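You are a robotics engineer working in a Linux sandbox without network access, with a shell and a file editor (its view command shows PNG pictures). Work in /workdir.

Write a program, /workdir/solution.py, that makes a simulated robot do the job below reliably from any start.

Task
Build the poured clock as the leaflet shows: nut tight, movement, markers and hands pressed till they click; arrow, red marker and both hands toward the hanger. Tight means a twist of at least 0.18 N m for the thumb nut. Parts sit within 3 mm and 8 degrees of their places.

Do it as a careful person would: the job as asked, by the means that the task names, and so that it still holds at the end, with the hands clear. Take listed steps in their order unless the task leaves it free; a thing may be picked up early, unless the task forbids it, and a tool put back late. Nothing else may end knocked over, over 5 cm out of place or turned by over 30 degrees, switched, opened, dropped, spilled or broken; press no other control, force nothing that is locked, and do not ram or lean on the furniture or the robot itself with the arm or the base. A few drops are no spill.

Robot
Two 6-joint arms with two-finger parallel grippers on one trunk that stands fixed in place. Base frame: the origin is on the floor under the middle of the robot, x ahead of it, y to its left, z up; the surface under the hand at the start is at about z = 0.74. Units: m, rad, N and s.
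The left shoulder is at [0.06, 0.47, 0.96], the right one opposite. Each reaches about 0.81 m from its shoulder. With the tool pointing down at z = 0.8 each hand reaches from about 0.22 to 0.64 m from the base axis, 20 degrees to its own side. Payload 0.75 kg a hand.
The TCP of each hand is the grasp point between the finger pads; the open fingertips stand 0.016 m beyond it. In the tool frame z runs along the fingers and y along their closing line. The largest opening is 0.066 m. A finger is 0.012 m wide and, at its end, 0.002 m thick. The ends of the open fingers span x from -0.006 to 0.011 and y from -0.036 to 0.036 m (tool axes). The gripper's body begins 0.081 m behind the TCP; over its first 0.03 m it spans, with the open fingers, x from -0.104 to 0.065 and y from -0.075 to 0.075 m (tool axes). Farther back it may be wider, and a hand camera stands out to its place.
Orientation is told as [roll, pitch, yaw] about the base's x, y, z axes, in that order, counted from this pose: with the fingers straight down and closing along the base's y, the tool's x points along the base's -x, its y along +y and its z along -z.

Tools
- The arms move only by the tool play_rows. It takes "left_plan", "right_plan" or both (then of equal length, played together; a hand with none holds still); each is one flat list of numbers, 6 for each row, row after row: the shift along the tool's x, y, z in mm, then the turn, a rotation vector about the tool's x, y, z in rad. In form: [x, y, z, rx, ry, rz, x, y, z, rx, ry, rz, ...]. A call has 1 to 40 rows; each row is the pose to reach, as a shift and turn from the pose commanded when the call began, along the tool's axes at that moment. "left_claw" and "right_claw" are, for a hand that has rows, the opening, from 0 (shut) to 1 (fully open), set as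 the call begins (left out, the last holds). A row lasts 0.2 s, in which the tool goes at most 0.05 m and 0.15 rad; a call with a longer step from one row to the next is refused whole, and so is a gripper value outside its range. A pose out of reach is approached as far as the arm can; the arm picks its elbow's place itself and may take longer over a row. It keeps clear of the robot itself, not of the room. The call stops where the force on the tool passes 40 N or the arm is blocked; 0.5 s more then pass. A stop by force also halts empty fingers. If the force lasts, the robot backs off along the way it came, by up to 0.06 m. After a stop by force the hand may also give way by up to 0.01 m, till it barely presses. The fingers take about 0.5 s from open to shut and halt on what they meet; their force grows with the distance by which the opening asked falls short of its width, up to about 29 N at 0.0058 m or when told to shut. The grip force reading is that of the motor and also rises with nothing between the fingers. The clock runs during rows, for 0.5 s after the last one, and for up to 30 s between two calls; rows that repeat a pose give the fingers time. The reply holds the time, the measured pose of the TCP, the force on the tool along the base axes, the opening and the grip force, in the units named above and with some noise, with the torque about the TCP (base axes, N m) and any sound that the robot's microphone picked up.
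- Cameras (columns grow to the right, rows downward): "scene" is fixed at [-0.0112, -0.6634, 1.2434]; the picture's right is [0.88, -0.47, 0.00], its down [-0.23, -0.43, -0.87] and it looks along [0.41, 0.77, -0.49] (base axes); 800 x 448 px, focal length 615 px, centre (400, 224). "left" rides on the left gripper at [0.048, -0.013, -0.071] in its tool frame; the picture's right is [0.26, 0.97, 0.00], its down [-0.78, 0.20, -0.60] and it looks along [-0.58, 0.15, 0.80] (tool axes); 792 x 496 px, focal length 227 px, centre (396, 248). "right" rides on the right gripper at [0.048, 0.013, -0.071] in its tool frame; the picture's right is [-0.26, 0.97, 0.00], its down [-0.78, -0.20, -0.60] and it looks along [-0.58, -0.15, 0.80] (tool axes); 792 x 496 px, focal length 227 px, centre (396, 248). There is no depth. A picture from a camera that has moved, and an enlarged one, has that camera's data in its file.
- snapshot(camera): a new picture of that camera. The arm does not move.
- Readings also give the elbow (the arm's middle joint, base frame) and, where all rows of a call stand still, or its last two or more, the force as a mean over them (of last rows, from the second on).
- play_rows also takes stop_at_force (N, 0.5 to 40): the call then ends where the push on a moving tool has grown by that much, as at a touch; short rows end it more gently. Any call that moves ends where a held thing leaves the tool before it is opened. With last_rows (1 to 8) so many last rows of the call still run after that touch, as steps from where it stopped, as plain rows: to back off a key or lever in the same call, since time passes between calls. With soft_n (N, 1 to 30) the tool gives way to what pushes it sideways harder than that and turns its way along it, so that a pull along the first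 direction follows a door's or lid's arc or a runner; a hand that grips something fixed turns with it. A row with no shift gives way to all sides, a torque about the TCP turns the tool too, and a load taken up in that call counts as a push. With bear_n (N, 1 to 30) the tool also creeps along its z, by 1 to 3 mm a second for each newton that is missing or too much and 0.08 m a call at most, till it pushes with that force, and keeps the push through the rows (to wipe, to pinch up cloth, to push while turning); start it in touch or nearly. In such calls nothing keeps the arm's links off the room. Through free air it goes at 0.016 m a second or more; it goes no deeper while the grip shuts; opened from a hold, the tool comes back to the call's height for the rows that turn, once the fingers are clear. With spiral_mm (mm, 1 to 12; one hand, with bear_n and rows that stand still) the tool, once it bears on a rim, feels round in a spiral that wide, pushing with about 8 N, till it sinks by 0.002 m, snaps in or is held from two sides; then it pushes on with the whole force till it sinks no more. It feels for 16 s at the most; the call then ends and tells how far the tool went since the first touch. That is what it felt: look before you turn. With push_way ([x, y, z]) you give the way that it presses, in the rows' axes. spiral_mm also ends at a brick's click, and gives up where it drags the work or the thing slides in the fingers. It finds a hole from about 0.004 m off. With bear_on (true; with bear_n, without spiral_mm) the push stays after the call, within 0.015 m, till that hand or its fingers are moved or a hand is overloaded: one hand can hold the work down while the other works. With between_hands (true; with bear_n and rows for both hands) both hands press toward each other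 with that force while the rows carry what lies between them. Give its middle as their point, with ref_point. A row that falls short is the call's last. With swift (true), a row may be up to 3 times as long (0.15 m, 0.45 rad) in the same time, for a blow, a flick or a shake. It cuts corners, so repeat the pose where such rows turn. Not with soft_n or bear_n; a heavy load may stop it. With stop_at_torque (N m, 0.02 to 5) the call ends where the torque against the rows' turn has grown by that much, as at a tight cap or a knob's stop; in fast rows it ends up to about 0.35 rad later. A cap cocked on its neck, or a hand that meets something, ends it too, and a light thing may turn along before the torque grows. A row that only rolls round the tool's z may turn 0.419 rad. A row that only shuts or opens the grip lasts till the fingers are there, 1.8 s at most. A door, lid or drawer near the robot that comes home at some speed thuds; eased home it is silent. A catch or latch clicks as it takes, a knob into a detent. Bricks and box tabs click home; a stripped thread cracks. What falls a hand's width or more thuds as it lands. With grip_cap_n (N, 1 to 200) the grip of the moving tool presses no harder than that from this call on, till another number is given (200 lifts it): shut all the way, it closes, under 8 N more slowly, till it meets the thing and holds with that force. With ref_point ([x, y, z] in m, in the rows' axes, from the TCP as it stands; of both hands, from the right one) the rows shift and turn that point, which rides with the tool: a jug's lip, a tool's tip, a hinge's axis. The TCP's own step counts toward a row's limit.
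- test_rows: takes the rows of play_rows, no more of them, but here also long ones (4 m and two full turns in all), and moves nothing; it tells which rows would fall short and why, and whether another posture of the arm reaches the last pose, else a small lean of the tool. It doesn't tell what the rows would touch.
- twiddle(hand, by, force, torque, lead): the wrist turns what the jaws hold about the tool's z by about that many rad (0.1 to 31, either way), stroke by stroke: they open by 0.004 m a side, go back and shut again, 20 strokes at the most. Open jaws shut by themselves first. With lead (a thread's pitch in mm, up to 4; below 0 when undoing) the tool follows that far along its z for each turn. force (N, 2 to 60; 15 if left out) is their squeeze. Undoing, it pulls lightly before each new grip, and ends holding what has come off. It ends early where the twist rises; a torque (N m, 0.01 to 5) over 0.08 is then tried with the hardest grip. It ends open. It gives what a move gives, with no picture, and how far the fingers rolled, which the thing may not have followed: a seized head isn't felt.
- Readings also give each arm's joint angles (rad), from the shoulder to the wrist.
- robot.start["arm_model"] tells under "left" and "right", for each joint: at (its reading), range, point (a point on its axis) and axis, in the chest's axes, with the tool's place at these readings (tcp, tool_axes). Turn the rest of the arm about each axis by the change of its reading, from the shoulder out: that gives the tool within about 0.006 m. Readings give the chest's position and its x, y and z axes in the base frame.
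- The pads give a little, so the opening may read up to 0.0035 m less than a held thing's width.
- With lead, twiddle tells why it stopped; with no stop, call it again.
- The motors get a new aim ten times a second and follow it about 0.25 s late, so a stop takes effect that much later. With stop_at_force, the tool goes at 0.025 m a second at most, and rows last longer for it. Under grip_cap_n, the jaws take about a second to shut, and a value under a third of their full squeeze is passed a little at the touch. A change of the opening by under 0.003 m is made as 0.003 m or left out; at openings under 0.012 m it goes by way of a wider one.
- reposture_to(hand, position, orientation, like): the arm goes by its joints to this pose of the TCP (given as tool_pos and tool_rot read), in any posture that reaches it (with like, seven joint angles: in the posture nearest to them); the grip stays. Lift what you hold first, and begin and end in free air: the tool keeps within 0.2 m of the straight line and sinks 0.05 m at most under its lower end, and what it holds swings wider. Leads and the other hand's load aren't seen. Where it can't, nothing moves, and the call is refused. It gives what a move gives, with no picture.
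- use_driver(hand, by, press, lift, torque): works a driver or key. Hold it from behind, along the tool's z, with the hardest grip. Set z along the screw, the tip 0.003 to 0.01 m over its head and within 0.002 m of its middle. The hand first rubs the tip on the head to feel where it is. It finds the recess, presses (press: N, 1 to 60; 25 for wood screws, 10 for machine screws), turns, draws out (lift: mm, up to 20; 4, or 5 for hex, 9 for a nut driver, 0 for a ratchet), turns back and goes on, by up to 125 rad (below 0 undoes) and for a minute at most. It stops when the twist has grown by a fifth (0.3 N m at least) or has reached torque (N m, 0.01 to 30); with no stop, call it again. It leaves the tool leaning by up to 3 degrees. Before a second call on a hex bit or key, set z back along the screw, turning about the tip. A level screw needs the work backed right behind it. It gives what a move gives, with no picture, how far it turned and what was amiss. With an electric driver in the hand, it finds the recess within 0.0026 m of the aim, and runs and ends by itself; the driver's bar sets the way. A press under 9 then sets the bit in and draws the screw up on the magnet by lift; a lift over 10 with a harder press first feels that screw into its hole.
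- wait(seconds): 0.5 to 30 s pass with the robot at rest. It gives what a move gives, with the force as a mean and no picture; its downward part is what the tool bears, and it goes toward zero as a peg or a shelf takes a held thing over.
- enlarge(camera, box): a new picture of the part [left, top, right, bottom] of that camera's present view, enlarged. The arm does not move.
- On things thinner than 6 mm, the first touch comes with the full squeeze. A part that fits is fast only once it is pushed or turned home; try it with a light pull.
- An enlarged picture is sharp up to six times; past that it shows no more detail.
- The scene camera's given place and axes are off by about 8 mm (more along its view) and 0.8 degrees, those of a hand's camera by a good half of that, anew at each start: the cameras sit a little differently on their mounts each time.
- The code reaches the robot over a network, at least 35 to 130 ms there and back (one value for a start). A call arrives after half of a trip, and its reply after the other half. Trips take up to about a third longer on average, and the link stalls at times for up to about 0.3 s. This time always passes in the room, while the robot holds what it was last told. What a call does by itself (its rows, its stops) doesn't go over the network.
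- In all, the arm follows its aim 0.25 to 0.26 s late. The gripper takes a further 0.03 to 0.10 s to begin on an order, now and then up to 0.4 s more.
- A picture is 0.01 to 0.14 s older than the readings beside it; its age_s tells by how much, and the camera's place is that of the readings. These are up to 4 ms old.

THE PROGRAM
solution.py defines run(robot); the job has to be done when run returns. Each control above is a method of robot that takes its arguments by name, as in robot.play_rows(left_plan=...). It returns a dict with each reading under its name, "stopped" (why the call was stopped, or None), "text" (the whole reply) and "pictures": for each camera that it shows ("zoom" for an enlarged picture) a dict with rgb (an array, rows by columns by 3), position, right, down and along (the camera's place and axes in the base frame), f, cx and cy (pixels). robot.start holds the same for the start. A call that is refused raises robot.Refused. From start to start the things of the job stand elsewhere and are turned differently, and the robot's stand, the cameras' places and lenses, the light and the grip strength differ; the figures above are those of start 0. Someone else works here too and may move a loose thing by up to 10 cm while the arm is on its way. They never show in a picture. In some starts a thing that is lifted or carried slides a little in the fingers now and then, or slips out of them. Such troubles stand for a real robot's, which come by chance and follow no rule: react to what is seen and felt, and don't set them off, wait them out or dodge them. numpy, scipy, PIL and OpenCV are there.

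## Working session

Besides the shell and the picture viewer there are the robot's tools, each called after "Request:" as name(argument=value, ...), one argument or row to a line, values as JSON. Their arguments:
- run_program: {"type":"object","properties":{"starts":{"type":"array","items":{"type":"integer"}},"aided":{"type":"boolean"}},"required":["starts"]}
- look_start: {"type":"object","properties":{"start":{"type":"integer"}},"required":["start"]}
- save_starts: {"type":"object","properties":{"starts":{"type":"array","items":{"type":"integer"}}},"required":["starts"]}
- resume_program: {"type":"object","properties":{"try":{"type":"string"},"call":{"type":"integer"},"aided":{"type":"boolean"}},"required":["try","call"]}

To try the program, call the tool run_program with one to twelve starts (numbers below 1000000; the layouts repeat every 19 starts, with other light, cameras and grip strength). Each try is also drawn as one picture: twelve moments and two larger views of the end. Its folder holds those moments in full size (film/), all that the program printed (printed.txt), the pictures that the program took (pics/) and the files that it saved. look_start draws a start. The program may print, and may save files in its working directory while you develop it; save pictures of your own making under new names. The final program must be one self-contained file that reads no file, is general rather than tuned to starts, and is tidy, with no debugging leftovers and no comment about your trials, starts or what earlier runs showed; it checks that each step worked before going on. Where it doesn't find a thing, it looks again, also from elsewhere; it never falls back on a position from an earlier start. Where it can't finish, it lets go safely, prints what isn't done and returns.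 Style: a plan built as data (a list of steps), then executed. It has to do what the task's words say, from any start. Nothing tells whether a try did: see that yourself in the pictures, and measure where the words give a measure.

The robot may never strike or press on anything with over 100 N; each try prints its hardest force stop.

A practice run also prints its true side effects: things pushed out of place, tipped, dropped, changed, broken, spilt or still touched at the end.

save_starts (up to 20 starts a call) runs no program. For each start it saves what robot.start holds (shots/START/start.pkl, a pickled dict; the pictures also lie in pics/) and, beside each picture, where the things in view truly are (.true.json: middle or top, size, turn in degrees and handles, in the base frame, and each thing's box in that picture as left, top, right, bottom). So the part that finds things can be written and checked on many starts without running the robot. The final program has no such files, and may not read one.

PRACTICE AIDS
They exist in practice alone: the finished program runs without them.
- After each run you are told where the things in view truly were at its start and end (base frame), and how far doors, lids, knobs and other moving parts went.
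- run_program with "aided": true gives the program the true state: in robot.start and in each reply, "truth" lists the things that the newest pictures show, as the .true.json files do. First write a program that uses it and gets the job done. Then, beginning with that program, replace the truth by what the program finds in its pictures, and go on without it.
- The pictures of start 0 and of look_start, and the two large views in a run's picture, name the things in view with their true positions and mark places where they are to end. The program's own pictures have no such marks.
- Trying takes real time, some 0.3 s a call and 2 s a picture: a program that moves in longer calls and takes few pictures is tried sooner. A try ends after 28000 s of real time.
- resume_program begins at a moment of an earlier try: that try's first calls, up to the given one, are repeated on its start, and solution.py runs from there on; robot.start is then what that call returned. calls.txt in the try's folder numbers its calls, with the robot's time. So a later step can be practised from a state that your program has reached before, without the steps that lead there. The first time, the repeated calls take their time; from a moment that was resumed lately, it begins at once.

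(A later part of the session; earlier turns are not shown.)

```bash
cd /workdir && cat src/e_arm.py src/f_cell.py
```

```text
# ---------------------------------------------------------------- the arms

MOVING = [0, 1, 3, 4, 5, 6]
FINE = [1, 3, 4, 5]
GRIPPER_BODY = np.vstack([block((-104, 65), (-30, 30), (-81, -111)), block((-25, 25), (-75, 75), (-81, -111))]) * MM


def near_trunk(tool):
    """By how much the gripper's body comes too near to the robot's own platform."""
    corners = apply(tool, GRIPPER_BODY)
    return max(np.minimum(0.16 - corners[:, 0], 0.9 - corners[:, 2]).max(), 0.0)


class Chain:
    """The kinematics that the robot states for one arm."""

    def __init__(self, model, chest):
        self.zero = np.array(model["at"])[MOVING]
        self.limits = np.array(model["range"])[MOVING]
        self.points = apply(chest, np.array(model["point"])[MOVING])
        axes = np.array(model["axis"])[MOVING] @ chest[:3, :3].T
        self.axes = axes / length(axes)[:, None]
        self.end = chest @ frame(Rotation.from_matrix(np.array(model["tool_axes"]).T).as_matrix(), model["tcp"])

    def forward(self, joints):
        """The tool's pose and its rates of change with the joints."""
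        pose, axes, points = np.eye(4), [], []
        for axis, point, angle in zip(self.axes, self.points, joints - self.zero):
            axes.append(pose[:3, :3] @ axis)
            points.append(pose[:3, :3] @ point + pose[:3, 3])
            rotation = turn(axis * angle)
            pose = pose @ frame(rotation, point - rotation @ point)
        pose = pose @ self.end
        return pose, np.hstack([np.cross(axes, pose[:3, 3] - np.array(points)), axes]).T

    def solve(self, goal, joints):
        """Joint angles near the given ones that bring the tool to goal, and whether they do."""
        joints = joints.copy()
        for _ in range(40):
            pose, rates = self.forward(joints)
            miss = gap(pose, goal)
            if np.abs(miss).max() < 1e-5:
                return joints, True
            step = np.linalg.solve(rates.T @ rates + 1e-5 * np.eye(6), rates.T @ miss)
            joints += step * min(1.0, 0.4 / np.abs(step).max())
            joints[2] = max(joints[2], 0.05)
        return joints, False


def read_pose(reply, side):
    rotation = Rotation.from_euler("xyz", reply[side + "_tool_rot"]).as_matrix() @ TOOL_DOWN
    return frame(rotation, reply[side + "_tool_pos"])


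def picture_pose(picture):
    axes = np.array([picture["right"], picture["down"], picture["along"]]).T
    return frame(Rotation.from_matrix(axes).as_matrix(), picture["position"])


class Arm:
    """One arm: its self-calibration, its friction model and its moves, all in true room coordinates."""

    FULL_OPENING = 0.066
    STIFFNESS = np.array([43, 265, 227, 10.4, 37, 10.4])
    # Spread of the unknowns: joint offsets, shift of the arm, play between flange and fingers.
    ERROR_SPREAD = np.array([0.02] * 3 + [0.07] * 3 + [0.008] * 3 + [0.0007] * 3 + [0.005] * 3)

    def __init__(self, robot, side, link):
        start = robot.start
        self.side, self.link = side, link
        self.chain = Chain(start["arm_model"][side], frame(np.array(start["chest axes"]).T, start["chest position"]))
        self.shoulder = self.chain.points[1]
        self.errors = np.zeros(15)
        self.sightings = []
        self.take_reading(start)
        self.mount = inverse(read_pose(start, side)) @ picture_pose(start["pictures"][side])
        self.nominal_mount = self.mount
        self.focal = start["pictures"][side]["f"]
        self.picture_size = np.array(start["pictures"][side]["rgb"].shape[1::-1])
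        self.command = None
        self.droop = np.array([0, 0.042, 0.035, 0, 0, 0])
        self.wander = np.zeros(6)

    def take_reading(self, reply):
        self.joints = self.chain.solve(read_pose(reply, self.side), np.array(reply[self.side + "_joint angles"])[MOVING])[0]
        self.opening = reply[self.side + "_width"]
        self.twist = reply[self.side + "_ft_torque"][2]

    # ----- true kinematics

    def tool_at(self, joints):
        pose = self.chain.forward(joints + self.errors[:6])[0]
        return shifted(pose, self.errors[6:9]) @ nudged(np.eye(4), self.errors[9:])

    @property
    def tool(self):
        return self.tool_at(self.joints)

    def joints_for(self, tool, near):
        flange = shifted(tool @ inverse(nudged(np.eye(4), self.errors[9:])), -self.errors[6:9])
        joints, solved = self.chain.solve(flange, near + self.errors[:6])
        return joints - self.errors[:6], solved

    def posture(self, tool):
        """Joint angles for a tool pose with the elbow up, or None if it is out of comfortable reach."""
        wrist = tool[:3, 3] - 0.2 * tool[:3, 2] - self.shoulder
        if not 0.17 < length(wrist) < 0.592 or near_trunk(tool):
            return None
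        hand = np.sign(self.chain.axes[0, 2])
        swing = bearing(self.chain.points[4] - self.shoulder)
        seed = np.array([self.chain.zero[0] + hand * wrap(bearing(wrist) - swing), 0.4, 1.5, 0.0, 1.2, 0.0])
        seed[5] = gap(self.tool_at(seed), tool)[3:] @ self.chain.forward(seed)[1][3:, 5]
        joints, solved = self.joints_for(tool, seed)
        joints[5] = wrap(joints[5])
        inside = (joints > self.chain.limits[:, 0] + 0.15).all() and (joints < self.chain.limits[:, 1] - 0.15).all()
        return joints if solved and inside and joints[4] > 0.2 else None

    def learn(self, sighting, height, name):
        """Refines the calibration with a level thing at a known height; one name means one place."""
        self.sightings.append((name, height, sighting.view.joints, sighting.local, sighting.information))
        places = {label: levelled(self.tool_at(joints) @ self.mount @ local, z) for label, z, joints, local, _ in self.sightings}
        names, places = list(places), list(places.values())
        for _ in range(4):
            size = 15 + 3 * len(names)
            normal = np.diag(np.r_[self.ERROR_SPREAD ** -2.0, np.ones(size - 15)])
            pull = np.r_[-self.errors / self.ERROR_SPREAD ** 2, np.zeros(size - 15)]
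            for label, _, joints, local, information in self.sightings:
                k = names.index(label)
                flange, joint_rates = self.chain.forward(joints + self.errors[:6])
                tool = self.tool_at(joints)
                camera = tool @ self.mount
                pose = camera @ local
                from_tool = lever(pose[:3, 3] - tool[:3, 3])
                rates = np.zeros((6, size))
                rates[:, :15] = np.hstack([from_tool @ joint_rates, np.eye(6)[:, :3], from_tool @ in_axes(flange[:3, :3])])
                rates[[0, 1, 5], 15 + 3 * k + np.arange(3)] = -1
                axes = in_axes(camera[:3, :3])
                doubt = (axes @ np.linalg.inv(information + belief([50] * 6)) @ axes.T
                         + from_tool @ np.linalg.inv(belief([0.4, 0.4, 0.4, 0.15, 0.15, 0.15])) @ from_tool.T)
                miss = gap(pose, places[k])
                weight = np.linalg.inv(doubt)
                if len(self.sightings) > 5:
                    weight /= np.sqrt(1 + miss @ weight @ miss / 20)
                normal += rates.T @ weight @ rates
                pull += rates.T @ weight @ miss
            step = np.linalg.solve(normal, pull)
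            self.errors = self.errors + step[:15]
            places = [nudged(p, np.array([x, y, 0, 0, 0, a])) for p, (x, y, a) in zip(places, step[15:].reshape(-1, 3))]

    # ----- pictures

    def look(self, at=None, radius=None):
        """A picture; given a point and a radius, one enlarged around them."""
        if at is not None:
            seen = apply(inverse(self.tool @ self.mount), at)
            half = max(radius * self.focal * length(seen) / max(seen[2], 0.02) ** 2, self.picture_size[1] / 12)
            half = half * self.picture_size / self.picture_size[1]
            if seen[2] > 0.02 and half[0] < 0.42 * self.picture_size[0]:
                middle = np.clip(seen[:2] / seen[2] * self.focal + self.picture_size / 2, half, self.picture_size - half)
                box = [int(round(v)) for v in (*(middle - half), *(middle + half))]
                return View(self.link("enlarge", camera=self.side, box=box)["pictures"]["zoom"], self)
        return View(self.link("snapshot", camera=self.side)["pictures"][self.side], self)

    # ----- moves

    def rates_at(self, joints, point):
        """How a point of the tool shifts and turns with the joints."""
        pose, rates = self.chain.forward(joints + self.errors[:6])
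        return lever(pose[:3, :3] @ point) @ rates

    def sag(self, joints):
        """By how much the command must lead each joint to bear the arm's weight."""
        return self.droop * self.rates_at(joints, [0, 0, -0.2])[2]

    def band(self, joints):
        """Half the width of the band in which friction holds each joint still."""
        return np.array([4.5, 4 + 23 * abs(self.rates_at(joints, [0, 0, -0.2])[2, 1]), 10, 2.2, 2, 4]) * 0.001

    def anchor(self):
        """Gives the arm an absolute command, so that the commanded pose is known again."""
        pose = self.chain.forward(self.joints + self.sag(self.joints))[0]
        self.link("reposture_to", hand=self.side, position=pose[:3, 3].tolist(),
                  orientation=Rotation.from_matrix(pose[:3, :3] @ TOOL_DOWN).as_euler("xyz").tolist())
        self.command, self.wander = pose, np.zeros(6)

    def play(self, poses, opening=None, **options):
        """Plays commanded poses as rows and tells whether all were in reach; after a stop the commanded pose is not known."""
        commands = [self.command]
        for pose in poses:
            before, step = commands[-1], gap(commands[-1], pose)
            count = int(max(length(step[:3]) / 0.049, length(step[3:]) / 0.148)) + 1
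            commands += [nudged(before, step * (k + 1) / count) for k in range(count)]
        for first in range(1, len(commands), 40):
            steps = [in_axes(self.command[:3, :3].T) @ gap(self.command, pose) for pose in commands[first:first + 40]]
            arguments = {self.side + "_plan": (steps / np.repeat([MM, 1], 3)).ravel().tolist(), **options}
            if opening is not None:
                arguments[self.side + "_claw"] = float(np.clip(opening / self.FULL_OPENING, 0, 1))
            reply = self.link("play_rows", **arguments)
            self.command = commands[first:first + 40][-1]
            if reply["stopped"]:
                self.command = None
                raise Trouble(reply["stopped"])
            if "out of reach" in reply["text"]:
                self.command = None
                return False
        return True

    def follow(self, path, opening=None, free=True, pause=0):
        """Drags the joints along a path against gravity and friction; those with no way to go rest mid-band.

        The motors' aim wanders as the arm moves; in free air, where the joints end tells by how much."""
        if self.command is None:
            self.anchor()
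        start, commands = self.joints, [self.command]
        at, side, run, wander = start.copy(), np.zeros(6), np.zeros(6), self.wander
        for joints in path:
            moves = np.abs(joints - at) > 0.0006
            run = np.where(moves, np.abs(joints - at) + run * (np.sign(joints - at) == side), run)
            side, at = np.where(moves, np.sign(joints - at), side), np.where(moves, joints, at)
            band = self.band(at)
            aim = at + self.sag(at) + wander + side * band
            commands.append(self.chain.forward(aim)[0])
            wander = wander * np.exp(-length(gap(*commands[-2:])[:3]) / 0.06)
        if self.play(commands[1:] + commands[-1:] * pause, opening) and free:
            lead = aim - self.joints - self.sag(self.joints)
            dragged = np.where((side == 0) & (np.abs(self.joints - start) > 0.0015), 0.5 * np.sign(self.joints - start), 0)
            sure = (side != 0) & ((len(path) < 3) | (run > 0.008))
            seen = np.clip(wander, lead - band, lead + band) - dragged * band * [1, 1, 1, 0, 0, 0]
            wander = wander + 0.6 * (np.where(sure, lead - side * band, seen) - wander)
            if len(path) > 4:
                self.droop += np.where(sure & (self.droop > 0), -0.25 * np.clip(wander, -0.006, 0.006), 0)
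        self.wander = wander
        if np.abs(wander).max() > 0.02:
            self.command = None

    def path_through(self, goals, pace):
        """Joint angles, one set per row, along straight lines through the goals."""
        path, pose, joints = [], self.tool, self.joints
        for goal in goals:
            step = gap(pose, goal)
            end = self.posture(goal)
            roll = 0.0
            if end is not None and length(step[3:]) > 1.0:
                roll = end[5] - joints[5]
                roll *= np.sign(self.chain.forward(joints)[1][3:, 5] @ pose[:3, 2])
                step = gap(pose, goal @ frame(turn_z(-roll)))
            count = int(max(length(step[:3]) / pace, (length(step[3:]) + abs(roll)) / 0.125)) + 1
            for share in np.arange(1, count + 1) / count:
                joints, solved = self.joints_for(nudged(pose, step * share) @ frame(turn_z(roll * share)), joints)
                if not solved:
                    raise Trouble(f"the {self.side} arm does not reach that far")
                path.append(joints)
            pose = goal
        return path

    def move(self, *goals, pace=0.04, **options):
        """Moves the tool along straight lines; pace is the longest step of a row."""
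        path = self.path_through(goals, pace)
        self.follow(path, pause=int(pace > 0.02 and len(path) > 2), **options)

    def miss(self, goal, point):
        return gap(self.tool @ frame(place=point), goal @ frame(place=point))

    def correction(self, goal, point):
        """The joint step that brings a point of the tool to its place at the goal.

        Where they can, the shoulder and the wrist do it alone: the other joints then rest mid-band and hold still."""
        rates, miss, step = self.rates_at(self.joints, point), self.miss(goal, point), np.zeros(6)
        step[FINE] = np.linalg.solve(rates[np.ix_([0, 1, 2, 5], FINE)], miss[[0, 1, 2, 5]])
        step[5] *= abs(step[5]) > 0.004
        if length((miss - rates @ step)[3:]) > 2 * DEG:
            return self.joints_for(goal, self.joints)[0] - self.joints
        return step

    def settle(self, goal, point, aside, height):
        """Corrects the pose till a point of the tool is that near to its place at the goal."""
        for _ in range(5):
            miss = self.miss(goal, point)
            if length(miss[:2]) < aside and abs(miss[2]) < height and length(miss[3:]) < 2.5 * DEG:
                return
            before = self.tool
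            self.follow([self.joints + self.correction(goal, point)])
            if -miss[2] > height + 2 * MM and gap(self.tool, before)[2] < 0.5 * MM:
                raise Trouble("the fingers meet something on their way down")

    def line_up(self, goal, point, height, aside):
        """Hovers about that high, where lowering the shoulder alone brings a point of the tool to its place at the goal."""
        for attempt in range(9):
            miss, arc = self.miss(goal, point), self.rates_at(self.joints, point)[:3, 1]
            clear = 0.6 * height < -miss[2] < height + 5 * MM
            true = length(miss[:3] - arc * miss[2] / arc[2]) < aside * (1 + attempt / 12)
            if clear and true and abs(miss[5]) < 0.7 * DEG and length(miss[3:]) < 2.5 * DEG:
                return
            step = self.correction(goal, point)
            step[1] += height / arc[2]
            step[1] *= not (clear and abs(step[1]) < 0.007)
            self.follow([self.joints + step])

    def lower(self, goal, point, beyond):
        """Lowers a point of the tool to beyond its height at the goal, by the shoulder alone."""
        drop = apply(goal, point)[2] - beyond - apply(self.tool, point)[2]
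        step = np.eye(6)[1] * drop / self.rates_at(self.joints, point)[2, 1]
        self.follow([self.joints + step / 2, self.joints + step], free=False)

    def push(self, point, *forces, toward=None, opening=None):
        """Bears straight down with a point of the tool, with one force after another; the last one stays.

        Given a pose toward which to slide, the wrist urges the point that way."""
        if self.command is None:
            self.anchor()
        rates, rest = self.rates_at(self.joints, point), self.joints + self.sag(self.joints) + self.wander
        if toward is not None:
            rest[3:5] += 1.5 * np.linalg.solve(rates[:2, 3:5], self.miss(toward, point)[:2])
        bends = np.outer(forces, -rates[2] / self.STIFFNESS)
        bends[:, 1] += self.band(self.joints)[1] * np.tanh(bends[:, 1] / 0.004)
        self.play([self.chain.forward(rest + bend)[0] for bend in bends], opening)

    def roll(self, angle, pace=0.41, **options):
        """Turns the last joint alone, clockwise as the camera sees it; tells whether it was stopped."""
        if self.command is None:
            self.anchor()
        count = int(abs(angle) / pace) + 1
        rows = [v for k in range(count) for v in (0.0, 0.0, 0.0, 0.0, 0.0, float(angle * (k + 1) / count))]
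        stopped = bool(self.link("play_rows", **{self.side + "_plan": rows}, **options)["stopped"])
        self.command = None if stopped else self.command @ frame(turn_z(angle))
        return stopped

    def grip(self, opening, **options):
        if self.command is None:
            self.anchor()
        self.play([self.command], opening, **options)


# ---------------------------------------------------------------- the work cell

TRAVEL = 0.845
CARRY = 0.817
PADS = np.array([PAD_MIDDLE, 0, TIP])
TIPS = np.array([0, 0, TIP])


def hand_pose(point, angle, pitch=0.0, lean=0.0):
    """Tool pose with the middle of the pads' ends at a point.

    The camera looks toward angle; pitch swings the fingers that way and lean rolls them to its left."""
    rotation = turn_z(angle) @ turn([0, -pitch, 0]) @ turn([lean, 0, 0]) @ TOOL_DOWN
    return frame(rotation, np.asarray(point) - rotation @ PADS)


def upright(point, angle):
    """Tool pose with the fingers straight down and the wrist's axis through a point between their ends."""
    return frame(turn_z(angle) @ TOOL_DOWN, point + TIP * UP)


def looking(tool):
    """The way in which the hand's camera looks."""
    return bearing(-tool[:3, 0])


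def outward(arm, point):
    return bearing(point - arm.shoulder)


def viewing_pose(arm, target, distance, twist=0.0, pitch=0.0):
    """A reachable tool pose from which the camera sees the target clear of the fingers."""
    for swing in sorted(np.arange(0, 70, 5) * DEG, key=lambda swing: abs(swing - pitch)):
        rotation = turn_z(outward(arm, target)) @ turn([0, -swing, 0]) @ turn_z(twist) @ TOOL_DOWN
        pose = frame(rotation, target - rotation @ (arm.mount[:3, 3] + distance * np.array([-0.16, 0, 0.99])))
        if arm.posture(pose) is not None:
            return pose
    raise Trouble(f"the {arm.side} arm cannot look there")


def travel(arm, *goals, height=TRAVEL, **options):
    """Goes to the first goal over everything on the table, then on through the others."""
    def lifted(pose):
        return raised(pose, max(0.0, height - apply(pose, TIPS)[2]))

    here, there = arm.tool, goals[0]
    near = length((there - here)[:2, 3]) < 0.015 and length(gap(here, there)[3:]) < 0.3
    route = [] if near else [lifted(pose) for pose in (here, there) if lifted(pose)[2, 3] > pose[2, 3] + 1 * MM]
    arm.move(*route, *goals, **options)


class Load:
    """A thing in an arm's fingers, and where it was taken from."""

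    def __init__(self, arm, name, shape, origin):
        self.arm, self.name, self.shape, self.origin = arm, name, shaded(shape), origin
        self.held = self.taken = inverse(arm.tool) @ origin
        self.width = arm.opening

    @property
    def pose(self):
        return self.arm.tool @ self.held

    @property
    def point(self):
        return self.held[:3, 3]

    def tool_for(self, place):
        return place @ inverse(self.held)

    def height_over(self, place):
        return (self.pose[:3, 3] - place[:3, 3]) @ place[:3, 2]

    def refit(self, view):
        """Measures anew how the thing sits in the fingers."""
        camera = inverse(self.arm.mount)
        start, expected = camera @ self.held, camera @ self.taken
        firm, slid = belief([2, 1, 1.5, 1, 2, 4], camera[:3, :3]), belief([4, 1, 4, 2, 12, 10], camera[:3, :3])
        best = None
        for prior, shift in ((firm, 0), (firm, 2.5), (firm, -2.5), (slid, 0), (slid, 2), (slid, -2), (slid, 5), (slid, -5)):
            seen = fit_outline(view, self.shape, shifted(start, [0, shift * MM, 0]), expected, prior, 2 * MM)
            if best is None or seen.quality > best.quality + 0.08:
                best = seen
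            if best.quality > 0.75:
                break
        if best.quality < 0.45 or self.arm.opening < self.width - 3 * MM:
            raise Trouble(f"the {self.name} does not sit right in the fingers")
        self.held = best.in_hand
        return best


class Cell:
    """The robot, and what is known about the things on its table."""

    def __init__(self, robot):
        self.robot = robot
        self.left, self.right = self.arms = [Arm(robot, side, self.link) for side in ("left", "right")]
        self.snaps = self.pops = self.fast = 0
        self.pattern = self.load = None
        self.dial = self.case = self.stand = self.work = self.tray_edge = None
        self.parts, self.spots, self.filled = [], [], []
        self.troubled, self.last_seen, self.tried, self.turns, self.doubts = False, None, [], [], []

    def link(self, name, **arguments):
        try:
            reply = getattr(self.robot, name)(**arguments)
        except self.robot.Refused as refusal:
            raise Trouble(f"{name} was refused: {refusal}") from None
        for arm in self.arms:
            if arm.side + "_tool_pos" in reply:
                arm.take_reading(reply)
        heard = str(reply.get("heard"))
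        self.snaps += heard.count("snap") + heard.count("click")
        self.pops += heard.count("pop")
        return reply

    @property
    def clicked(self):
        """Whether one more part is fast than before this step; a pop means that one has come loose again."""
        return self.snaps - self.pops > self.fast

    def confirm_click(self, name):
        if not self.clicked:
            raise Trouble(f"the {name} does not click home")
        self.fast = self.snaps = self.snaps - self.pops
        self.pops = 0

    def choose(self, name, grasps, cost):
        """The cheapest way to take a thing; those that were tried in this step count as dearer."""
        best = min(grasps, key=lambda grasp: cost(grasp) + 1.5 * self.tried.count(grasp))
        if cost(best) == np.inf:
            raise Trouble(f"the {name} is out of reach")
        self.tried.append(best)
        return best

    def park(self, arm):
        place = np.array([0.33, arm.shoulder[1] * 0.9, 0.95])
        if length(apply(arm.tool, TIPS) - place) > 0.03:
            travel(arm, hand_pose(place, outward(arm, place)))

    def use(self, arm):
        """Takes the other arm out of this one's way."""
        self.park(self.left if arm is self.right else self.right)
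        return arm

    def search(self, arm, name, spots, height, places, fit, size):
        """Looks from above at one spot after another till the thing is found and fitted."""
        for x, y in spots if self.last_seen is None else [self.last_seen[:2, 3], *spots]:
            spot = np.array([x, y, height])
            travel(arm, viewing_pose(arm, spot, 0.31))
            for place in places(arm.look(), spot, 0.25)[:2]:
                for twist, pitch in ((0, 0), (1.2, 0), (0, 0.5)):
                    try:
                        travel(arm, viewing_pose(arm, place, 0.17 + 1.4 * size, twist, pitch))
                    except Trouble:
                        continue
                    view = arm.look(place, size + 0.03)
                    nearer = places(view, place, size + 0.08)
                    if not len(nearer):
                        break
                    place = nearer[0]
                    seen = fit(view, place)
                    if seen:
                        return seen
        raise Trouble(f"the {name} is not to be found")

    def let_go(self, arm, opening, rise=0.035):
        arm.grip(opening)
        self.load = None
        arm.move(raised(arm.tool, rise), pace=0.02)

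    def put_down(self, place):
        load = self.load
        travel(load.arm, load.tool_for(raised(place, 15 * MM)), height=CARRY + max(0.0, apply(load.arm.tool, TIPS)[2] - load.pose[2, 3]))
        load.arm.move(load.tool_for(place), pace=0.005, free=False)
        self.let_go(load.arm, load.width + 14 * MM)

    def recover(self):
        """Puts back what is held, or notes where it was lost, and lifts both hands clear."""
        if self.load and self.load.arm.opening < self.load.width - 3 * MM:
            self.last_seen = self.load.pose
        elif self.load:
            try:
                self.last_seen = self.load.origin
                self.put_down(self.load.origin)
            except Trouble as trouble:
                print(f"the {self.load.name} could not be put back: {trouble}")
        self.load = None
        for arm in self.arms:
            low = TRAVEL - apply(arm.tool, TIPS)[2]
            if low > 0.005:
                self.let_go(arm, max(arm.opening + 10 * MM, 0.03), low)


def approach(arm, guess, grasp_for, hovers, opening, locate, height=TRAVEL):
    """Comes down over a thing by stages and looks at each whether it is where it was last seen; gives its pose."""
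    for _ in range(4):
        for hover in hovers:
            travel(arm, raised(grasp_for(guess), hover), height=height, opening=opening)
            before, guess = guess, locate(guess)
            if length(gap(before, guess)[:2]) > 6 * MM or abs(gap(before, guess)[5]) > 8 * DEG:
                break
        else:
            arm.settle(raised(grasp_for(guess), hover), PADS, 3 * MM, 5 * MM)
            return guess
    raise Trouble("the thing does not stay in its place")


def take(arm, grasp, width, squeeze=FULL_GRIP):
    """Goes down onto a grasp and shuts the fingers; checks that they hold something of that width."""
    arm.move(raised(grasp, 1 * MM), pace=0.012)
    arm.settle(grasp, PADS, 1.5 * MM, 1.2 * MM)
    arm.push(PADS, 0)
    arm.grip(0, grip_cap_n=squeeze)
    if not -3.5 * MM < arm.opening - width < 1.5 * MM:
        arm.grip(width + 12 * MM)
        raise Trouble("the fingers missed what they were to take")


def feel_in(load, seat, mouth, aside):
    """Lowers the load onto a pin whose tip is that high over the seat; lifts it off again unless it sinks in."""
    arm, goal = load.arm, load.tool_for(shifted(seat, mouth * UP + aside))
    arm.line_up(goal, load.point, 3 * MM, 0.5 * MM)
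    arm.lower(goal, load.point, 4 * MM)
    if load.height_over(seat) > mouth - 2.8 * MM and length(arm.miss(goal, load.point)[:2]) < 2 * MM:
        arm.push(load.point, 4, 8, toward=goal)
    if load.height_over(seat) < mouth - 2 * MM:
        return True
    arm.lower(goal, load.point, -6 * MM)
    return False


def set_in(cell, look, mouth):
    """Feels the load into its seat, at more and more distance from where it seems to be; look gives the seat's pose."""
    for attempt in range(16):
        aside = 0.4 * MM * np.sqrt(max(attempt - 2, 0)) * way(2.4 * attempt)
        if feel_in(cell.load, look(), mouth, aside) or cell.clicked:
            return
    raise Trouble(f"the {cell.load.name} does not find its seat")


def press(cell, arm, point, *forces):
    """Presses with a point of the tool, harder and harder, till something clicks."""
    snaps = cell.snaps
    for force in forces:
        if cell.snaps == snaps and not cell.clicked:
            arm.push(point, 0.3 * force, 0.65 * force, force, force, 0.5 * force, 0)


def press_on(cell, arm, top, opening, *forces):
    """Presses on a top with the fingertips, turned as they are."""
    corner = PADS + [np.clip(-0.04 * arm.tool[2, 0], -5 * MM, 5 * MM), 0, 0]
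    goal = shifted(arm.tool, top - apply(arm.tool, corner))
    cell.turns.append(("press", arm.side, looking(arm.tool)))
    arm.move(raised(goal, 7 * MM), pace=0.012, opening=opening)
    arm.line_up(goal, corner, 4 * MM, 1.2 * MM)
    arm.lower(goal, corner, 4 * MM)
    press(cell, arm, corner, *forces)
    arm.move(raised(arm.tool, 0.03), pace=0.02)
```

```bash
cd /workdir && cat src/g_steps.py src/z_plan.py
```

```text
# ---------------------------------------------------------------- the case, the movement and the dial

WORK = 0.335


def find_cameras(cell):
    """Measures where each camera sits on its gripper."""
    for arm in cell.arms:
        arm.mount = find_mount(View(cell.robot.start["pictures"][arm.side], arm), arm.nominal_mount)[0]


def calibrate(cell, arm, height, views):
    """Learns an arm's errors from views of the dial, each given by distance, twist and pitch."""
    for view in views:
        travel(arm, viewing_pose(arm, cell.dial[:3, 3], *view))
        seen = cell.pattern.find(arm.look(cell.dial[:3, 3], 1.3 * DIAL_RADIUS), cell.dial, (20, 20, 15, 6, 6, 20))
        if not seen:
            raise Trouble("the dial is not to be seen")
        arm.learn(seen, height, "dial")
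        cell.pattern.add(seen)
        cell.dial = levelled(seen.pose, height)


def find_dial(cell):
    spots = [(0.45, 0.40), (0.45, 0.22), (0.42, 0.55), (0.45, 0.0)]
    return cell.search(cell.use(cell.left), "dial", spots, STAND_FACE, dial_places, fit_dial, DIAL_RADIUS)


def study_dial(cell):
    """Learns the dial's pattern, and from it the left arm's errors."""
    seen = find_dial(cell)
    cell.pattern = Pattern(seen)
    cell.left.sightings.clear()
    cell.left.learn(seen, STAND_FACE, "dial")
    cell.dial = cell.stand = levelled(seen.pose, STAND_FACE)
    calibrate(cell, cell.left, STAND_FACE, [(0.17, 0, 0), (0.17, 1.6, 0), (0.17, -1.6, 0), (0.2, 0, 0.5)])


def locator(arm, name, shape, places, fit, size):
    """A function that finds a thing again from where the arm stands."""
    def locate(guess):
        view = arm.look(guess[:3, 3], size)
        seen = fit_placed(view, shape, guess, [4, 4, 3, 1, 1, 3], 4 * MM)
        if seen.quality > 0.7 and seen.count > 60:
            return resting(seen.pose)
        for place in places(arm.look(), guess[:3, 3], size + 0.1)[:2]:
            seen = fit(arm.look(place, size + 0.02), place)
            if seen:
                return resting(seen.pose)
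        raise Trouble(f"the {name} is no longer where it was")
    return locate


def case_locator(cell):
    """The case's cradle is looked for only while no movement hides it."""
    return locator(cell.left, "case", CASE_OUTSIDE if cell.fast else CASE, case_places, fit_case, 0.12)


def find_case(cell):
    spots = [(0.42, 0.10), (0.40, -0.05), (0.36, 0.25), (0.52, 0.10)]
    if cell.case is not None:
        spots.insert(0, cell.case[:2, 3])
    cell.case = level_at(cell.search(cell.use(cell.left), "case", spots, TABLE, case_places, fit_case, 0.11).pose)


def tray_edge(cell):
    """Where (y) the tray of small parts begins, on the line across the table on which the clock is to stand."""
    arm, y = cell.left, cell.case[1, 3]
    spot = np.array([WORK + 0.04, y - 0.08, TRAY])
    travel(arm, viewing_pose(arm, spot, 0.33, -outward(arm, spot)), opening=arm.FULL_OPENING)
    plan = Plan(arm.look(), spot, 0.3, 3 * MM)
    band = plan.valid & (np.abs(plan.points[..., 0] - WORK) < 0.05) & (length(plan.points - cell.case[:3, 3]) > 0.09)
    table = plan.colours[band & (np.abs(plan.points[..., 1] - y) < 0.12)]
    against = plan.colours - np.median(table[table[:, 0] >= np.median(table[:, 0])], 0)
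    tray = plan.points[(band & (against[..., 0] < -0.12) & (against @ WARM < -0.04)).sum(1) > 12, 0, 1]
    if not (tray < y).any():
        raise Trouble("the tray of small parts is not to be seen")
    return tray[tray < y].max()


def place_case(cell):
    """Sets the case where both arms reach it, with its hanger away from the robot."""
    find_case(cell)
    if cell.work is None:
        cell.tray_edge = tray_edge(cell)
        cell.work = level([WORK, max(cell.tray_edge + 0.105, -0.02), TABLE], 25 * DEG)
    move_case(cell)


def astray(cell):
    miss = gap(cell.case, cell.work)
    return length(miss[:2]) > 0.025 or abs(miss[5]) > 18 * DEG


def move_case(cell):
    """Takes the case by its wall to the place where the clock is built."""
    arm, goal = cell.use(cell.left), cell.work

    def route(case, spot):
        """The hand's poses while it takes the case by its wall at a spot and moves it."""
        grasp = hand_pose(0.0705 * way(spot[0]) + 0.011 * UP, spot[0] + spot[1])
        middle, swing = [WORK + 0.02, goal[1, 3] + 0.05, TABLE], wrap(heading(goal) - heading(case))
        stations = [level(middle, heading(case) + swing * share) for share in np.linspace(0, 1, int(abs(swing) / 0.3) + 2)]
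        return [pose @ grasp for pose in (case, *(raised(pose, 0.016) for pose in (case, *stations, goal)), goal)]

    def effort(spot):
        postures = [arm.posture(pose) for pose in route(cell.case, spot)]
        if any(joints is None for joints in postures):
            return np.inf
        rolls = np.array([joints[5] for joints in postures])
        return np.abs(rolls).max() + 10 * (np.abs(np.diff(rolls)).max() > np.pi) - 4 * min(joints[2] for joints in postures)

    spot = cell.choose("case", [(hour * 30 * DEG, side * np.pi / 2) for hour in range(1, 12) for side in (1, -1)], effort)
    cell.case = approach(arm, cell.case, lambda pose: route(pose, spot)[0], [0.08, 0.028], 0.035, case_locator(cell))
    if effort(spot) == np.inf:
        raise Trouble("the case is out of the hand's reach")
    grasp, *stations, last = route(cell.case, spot)
    take(arm, grasp, 9 * MM)
    arm.move(*stations, pace=0.02, free=False)
    arm.move(last, pace=0.008, free=False)
    cell.let_go(arm, 0.035)
    cell.case = goal
    look_at_case(cell)
    if astray(cell):
        raise Trouble("the case did not come along")


def look_at_case(cell):
    arm = cell.use(cell.left)
    travel(arm, viewing_pose(arm, cell.case[:3, 3], 0.22))
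    try:
        cell.case = case_locator(cell)(cell.case)
    except Trouble:
        find_case(cell)


def restore_case(cell):
    """After some trouble, finds the case again and sets it back if it has been shifted."""
    look_at_case(cell)
    if astray(cell):
        move_case(cell)


def tuck_in(cell, corner):
    """Dips one corner of the held movement into the cradle, slides it against both walls there and lets the rest down."""
    load, arm = cell.load, cell.load.arm
    pivot = (28 * corner - [5, 0, 0]) * MM

    def tool_for(x, y, height, slant=7 * DEG):
        tipped = frame(turn(slant * np.cross(UP, corner)), pivot + (corner * [x, y, 0] + height * UP) * MM)
        return load.tool_for(raised(cell.case, CASE_FLOOR) @ tipped @ frame(place=-pivot))

    if arm.posture(tool_for(2, 2, 2.5)) is None:
        return False
    arm.move(tool_for(-3, -3, 15), pace=0.02)
    view = arm.look()
    case = fit_placed(view, CASE, cell.case, [5, 5, 3, 0.3, 0.3, 3], 4 * MM, loops_of(view, MOVEMENT, load.refit(view).local))
    if case.quality < 0.5:
        raise Trouble("the case is no longer where it was")
    cell.case = level_at(case.pose)
    arm.settle(tool_for(-3, -3, 11), apply(load.held, pivot), 1.5 * MM, 2 * MM)
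    arm.move(tool_for(-3, -3, 2.5), tool_for(1.5, -3, 2.5), tool_for(2, 2, 2.5), tool_for(3.5, 3.5, 1, 0), tool_for(3.5, 3.5, -2, 0),
             pace=0.0025, free=False)
    if load.height_over(cell.case) < CASE_FLOOR + 3.5 * MM:
        press(cell, arm, load.point, 20, 28)
    if not cell.clicked:
        arm.move(raised(arm.tool, 15 * MM), pace=0.008)
    return cell.clicked


def insert_movement(cell):
    """Takes the movement by two sides, tucks it into the case's cradle and presses it home."""
    arm = cell.use(cell.left)

    def grasp_for(pose, quarter):
        return pose @ hand_pose([-5 * MM, 0, 11 * MM], quarter * np.pi / 2)

    def effort(quarter):
        reached = all(arm.posture(grasp_for(place, quarter)) is not None for place in (pose, raised(pose, 0.06), cell.case))
        return abs(quarter) if reached else np.inf

    if not cell.clicked:
        x, y = cell.dial[:2, 3]
        spots = [(x - 0.16, y), (x - 0.16, y - 0.15), (x - 0.16, y + 0.15), cell.case[:2, 3], (0.45, 0.2)]
        if cell.troubled:
            restore_case(cell)
        pose = resting(cell.search(arm, "movement", spots, TRAY, movement_places, fit_movement, 0.04).pose)
        cell.last_seen = pose
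        quarter = cell.choose("movement", [0, 1, -1, 2], effort)
        locate = locator(arm, "movement", MOVEMENT, movement_places, fit_movement, 0.05)
        pose = approach(arm, pose, lambda pose: grasp_for(pose, quarter), [0.06, 0.02], arm.FULL_OPENING, locate)
        take(arm, grasp_for(pose, quarter), 56 * MM)
        cell.load = load = Load(arm, "movement", MOVEMENT, pose)
        past_dial = length(np.linspace(pose[:2, 3], cell.case[:2, 3]) - cell.dial[:2, 3]).min() < 0.135
        travel(arm, load.tool_for(raised(cell.case, 0.04)), height=TRAVEL if past_dial or tilt(pose) else 0.79)
        if any(tuck_in(cell, np.array([x, y, 0])) for x, y in [(-1, -1), (1, -1), (-1, 1)] * 2):
            cell.let_go(arm, arm.FULL_OPENING)
    cell.confirm_click("movement")


def look_at_dial(cell, twist=0.0, pitch=0.0):
    """Finds the dial again by its pattern, wherever it has got to."""
    def fit(view, place):
        return cell.pattern.find(view, level(place, heading(cell.dial)), (20, 20, 20, 8, 8, 30))

    arm, place = cell.use(cell.left), cell.dial[:3, 3]
    travel(arm, viewing_pose(arm, apply(cell.dial, [0.02, 0, 0]), 0.22, twist, pitch))
    seen = fit(arm.look(apply(cell.dial, [0.015, 0, 0]), 0.125), place)
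    if not seen:
        spots = [place[:2], cell.case[:2, 3], (0.42, 0.25), (0.45, 0.40)]
        seen = cell.search(arm, "dial", spots, TABLE + FACE, dial_places, fit, DIAL_RADIUS)
    cell.dial = seen.pose
    return seen.view


def dial_lies_right(cell):
    """The dial lies flat only with its key in the case's notch, and then its twelve points to the hanger."""
    view = look_at_dial(cell)
    if length((cell.dial - cell.case)[:2, 3]) > 0.03:
        return False
    under = level([*cell.dial[:2, 3], cell.case[2, 3]], heading(cell.case))
    rim = loops_of(view, [Piece(drum(100, -6, 0, 72))], inverse(view.pose) @ cell.dial)
    hanger = fit_placed(view, HANGER, under, [0.5, 0.5, 0.5, 0.2, 0.2, 5], 5 * MM, rim)
    cell.case = level_at(hanger.pose) if hanger.quality > 0.6 else under
    miss = gap(cell.dial, raised(cell.case, FACE))
    return abs(miss[2]) < 4 * MM and tilt(cell.dial) < 1.1 * DEG and abs(miss[5]) < 5 * DEG


def dial_grasp(hour):
    """The hand's pose on the dial with one finger on the rim and the other behind a pin."""
    side, hand = bearing(PINS[hour]), 1 if hour >= 6 else -1
    return hand_pose(87.7 * MM * way(side) - 1.6 * MM * UP, side - hand * np.pi / 2, lean=-hand * 18 * DEG)


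def dial_effort(cell, hour):
    """How awkward it is to take the dial by a pin back to its stand; the outer finger needs room below the rim."""
    places = [cell.dial, raised(cell.dial, 0.05), levelled(cell.dial, 0.825), raised(cell.stand, 0.03)]
    if any(cell.left.posture(place @ dial_grasp(hour)) is None for place in places):
        return np.inf
    finger = apply(cell.dial, PINS[hour] * 1.35 - 8 * MM * UP)
    tops = [top for thing, radius, top in ((cell.stand, 0.055, STAND_FACE - 6 * MM), (cell.case, 0.088, TABLE + CASE_RIM))
            if length(finger[:2] - thing[:2, 3]) < radius]
    return max(max([TRAY, *tops]) + 4 * MM - finger[2], 0) / (2 * MM) + 0.3 * abs(hour - 9)


def see_dial(cell, view, spread=(8, 8, 3, 1, 1, 10)):
    seen = cell.pattern.find(view, cell.dial, spread) or cell.pattern.find(view.arm.look(), cell.dial)
    if not seen:
        raise Trouble("the dial is not to be seen")
    cell.dial = seen.pose
    return seen


def carry_dial(cell, *places, **options):
    """Moves the held dial and measures anew how it sits in the fingers."""
    load = cell.load
    if places:
        load.arm.move(*map(load.tool_for, places), **options)
    cell.dial = load.pose
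    load.held = see_dial(cell, load.arm.look(), (5, 5, 5, 5, 5, 5)).in_hand


def lift_dial(cell, hour):
    arm, grasp = cell.left, dial_grasp(hour)
    start = approach(arm, cell.dial, lambda pose: pose @ grasp, [0.05, 0.016], 0.036,
                     lambda guess: see_dial(cell, arm.look(), (20, 20, 8, 3, 3, 20)).pose)
    take(arm, start @ grasp, 24.7 * MM)
    if on_stand(start):
        cell.stand = start
    cell.load = Load(arm, "dial", DIAL, start)
    cell.load.origin = cell.stand
    carry_dial(cell, raised(start, 0.03), levelled(start, max(start[2, 3] + 0.035, 0.826)), pace=0.015)


def on_stand(dial):
    return tilt(dial) < 2 * DEG and abs(dial[2, 3] - STAND_FACE) < 6 * MM


def thread_dial(cell):
    """Brings the held dial's hole over the spindle's tip and lets it down, as far as the spindle's steps allow."""
    load, seat = cell.load, raised(cell.case, FACE)
    for attempt in range(5):
        aim = shifted(seat, 2 * MM * min(attempt, 1) * way(1.6 * attempt))
        carry_dial(cell, raised(aim, 0.045), pace=0.012 if attempt else 0.03)
        goal = load.tool_for(raised(aim, 0.030))
        load.arm.line_up(goal, load.point, 10 * MM, 0.7 * MM)
        load.arm.lower(goal, load.point, 4 * MM)
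        carry_dial(cell)
        if load.height_over(seat) < 28.5 * MM:
            for height in (16 * MM, 9 * MM, 1 * MM):
                carry_dial(cell, raised(aim, height), pace=0.003, free=False)
                if load.height_over(seat) > height + 3.5 * MM:
                    break
            return
    raise Trouble("the dial does not go over the spindle")


def mount_dial(cell):
    """Takes the dial by its nine o'clock pin and lays it on the case; a fallen dial first goes back on its stand."""
    arm = cell.use(cell.left)
    if cell.troubled:
        if dial_lies_right(cell):
            return
        if not on_stand(cell.dial):
            lift_dial(cell, cell.choose("dial", range(3, 12), lambda hour: dial_effort(cell, hour)))
            cell.put_down(cell.stand)
            cell.dial = cell.stand
        restore_case(cell)
    travel(arm, raised(cell.case, FACE + 0.045) @ dial_grasp(9), opening=arm.FULL_OPENING)
    cell.case = level_at(case_locator(cell)(cell.case))
    if astray(cell):
        raise Trouble("the case has been shifted")
    lift_dial(cell, 9)
    thread_dial(cell)
    cell.let_go(arm, 0.04, 0.05)
    if not dial_lies_right(cell):
        raise Trouble("the dial does not lie right on the case")


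def align_arms(cell):
    """Learns the right arm's errors from the mounted dial, and makes both arms agree on where it is."""
    if cell.troubled:
        look_at_dial(cell)
    arm, place = cell.use(cell.right), cell.dial[:2, 3]
    arm.sightings.clear()
    calibrate(cell, arm, TABLE + FACE, [(0.25, 0, 0), (0.17, 0, 0.5), (0.17, 1.2, 0), (0.17, -1.2, 0)])
    shift = place - cell.dial[:2, 3]
    look_at_dial(cell)
    if length(cell.dial[:2, 3] - place) > 5 * MM:
        raise Trouble("the clock does not stay in its place")
    arm.errors[6:8] += shift
    edge = cell.tray_edge
    cell.spots = [np.array([x, edge + y, TRAY]) for x, y in
                  ((0.36, -0.10), (0.53, -0.10), (0.68, -0.12), (0.30, -0.15), (0.42, -0.28), (0.60, -0.28), (0.52, 0.05), (0.35, 0.1))]


# ---------------------------------------------------------------- the plan

PLAN = [
    ("find the cameras on the hands", find_cameras),
    ("study the dial", study_dial),
    ("set the case ready", place_case),
    ("press the movement into the case", insert_movement),
    ("lay the dial on the case", mount_dial),
    ("bring the arms into line", align_arms),
    ("slip on the washer", slip_on, WASHER, 0.0),
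    ("slip on the thumb nut", slip_on, NUT, 11.5 * MM),
    ("tighten the thumb nut", tighten_nut),
    ("press on the red marker", press_marker, RED_MARKER, 12),
    *[(f"press on the brass marker at {hour}", press_marker, BRASS_MARKER, hour) for hour in (9, 6, 3)],
    *[(f"press on the white marker at {hour}", press_marker, WHITE_MARKER, hour) for hour in (10, 8, 11, 7, 1, 5, 2, 4)],
    ("press on the hour hand", press_hand, HOUR_HAND, 14.5 * MM, 9 * MM),
    ("press on the minute hand", press_hand, MINUTE_HAND, 23.6 * MM, 6 * MM),
]
TRIES = 10
# A fit to a useless picture can also fail in its arithmetic.
SETBACKS = (Trouble, ValueError, IndexError, cv2.error)


def carry_out(cell, name, action, *arguments):
    cell.last_seen, cell.tried, cell.turns, cell.doubts = None, [], [], []
    for attempt in range(TRIES):
        try:
            cell.troubled = attempt > 0
            action(cell, *arguments)
            return True
        except SETBACKS as trouble:
            print(f"{name}: {trouble}")
        try:
            cell.recover()
        except SETBACKS as trouble:
            print(f"{name}: {trouble}")
    return False


def run(robot):
    cell = Cell(robot)
    for number, step in enumerate(PLAN):
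        if not carry_out(cell, *step):
            print("Not done:", "; ".join(name for name, *_ in PLAN[number:]))
            break
    else:
        print("The clock is built.")
    for arm in cell.arms:
        carry_out(cell, "take the hands away", Cell.park, arm)
```

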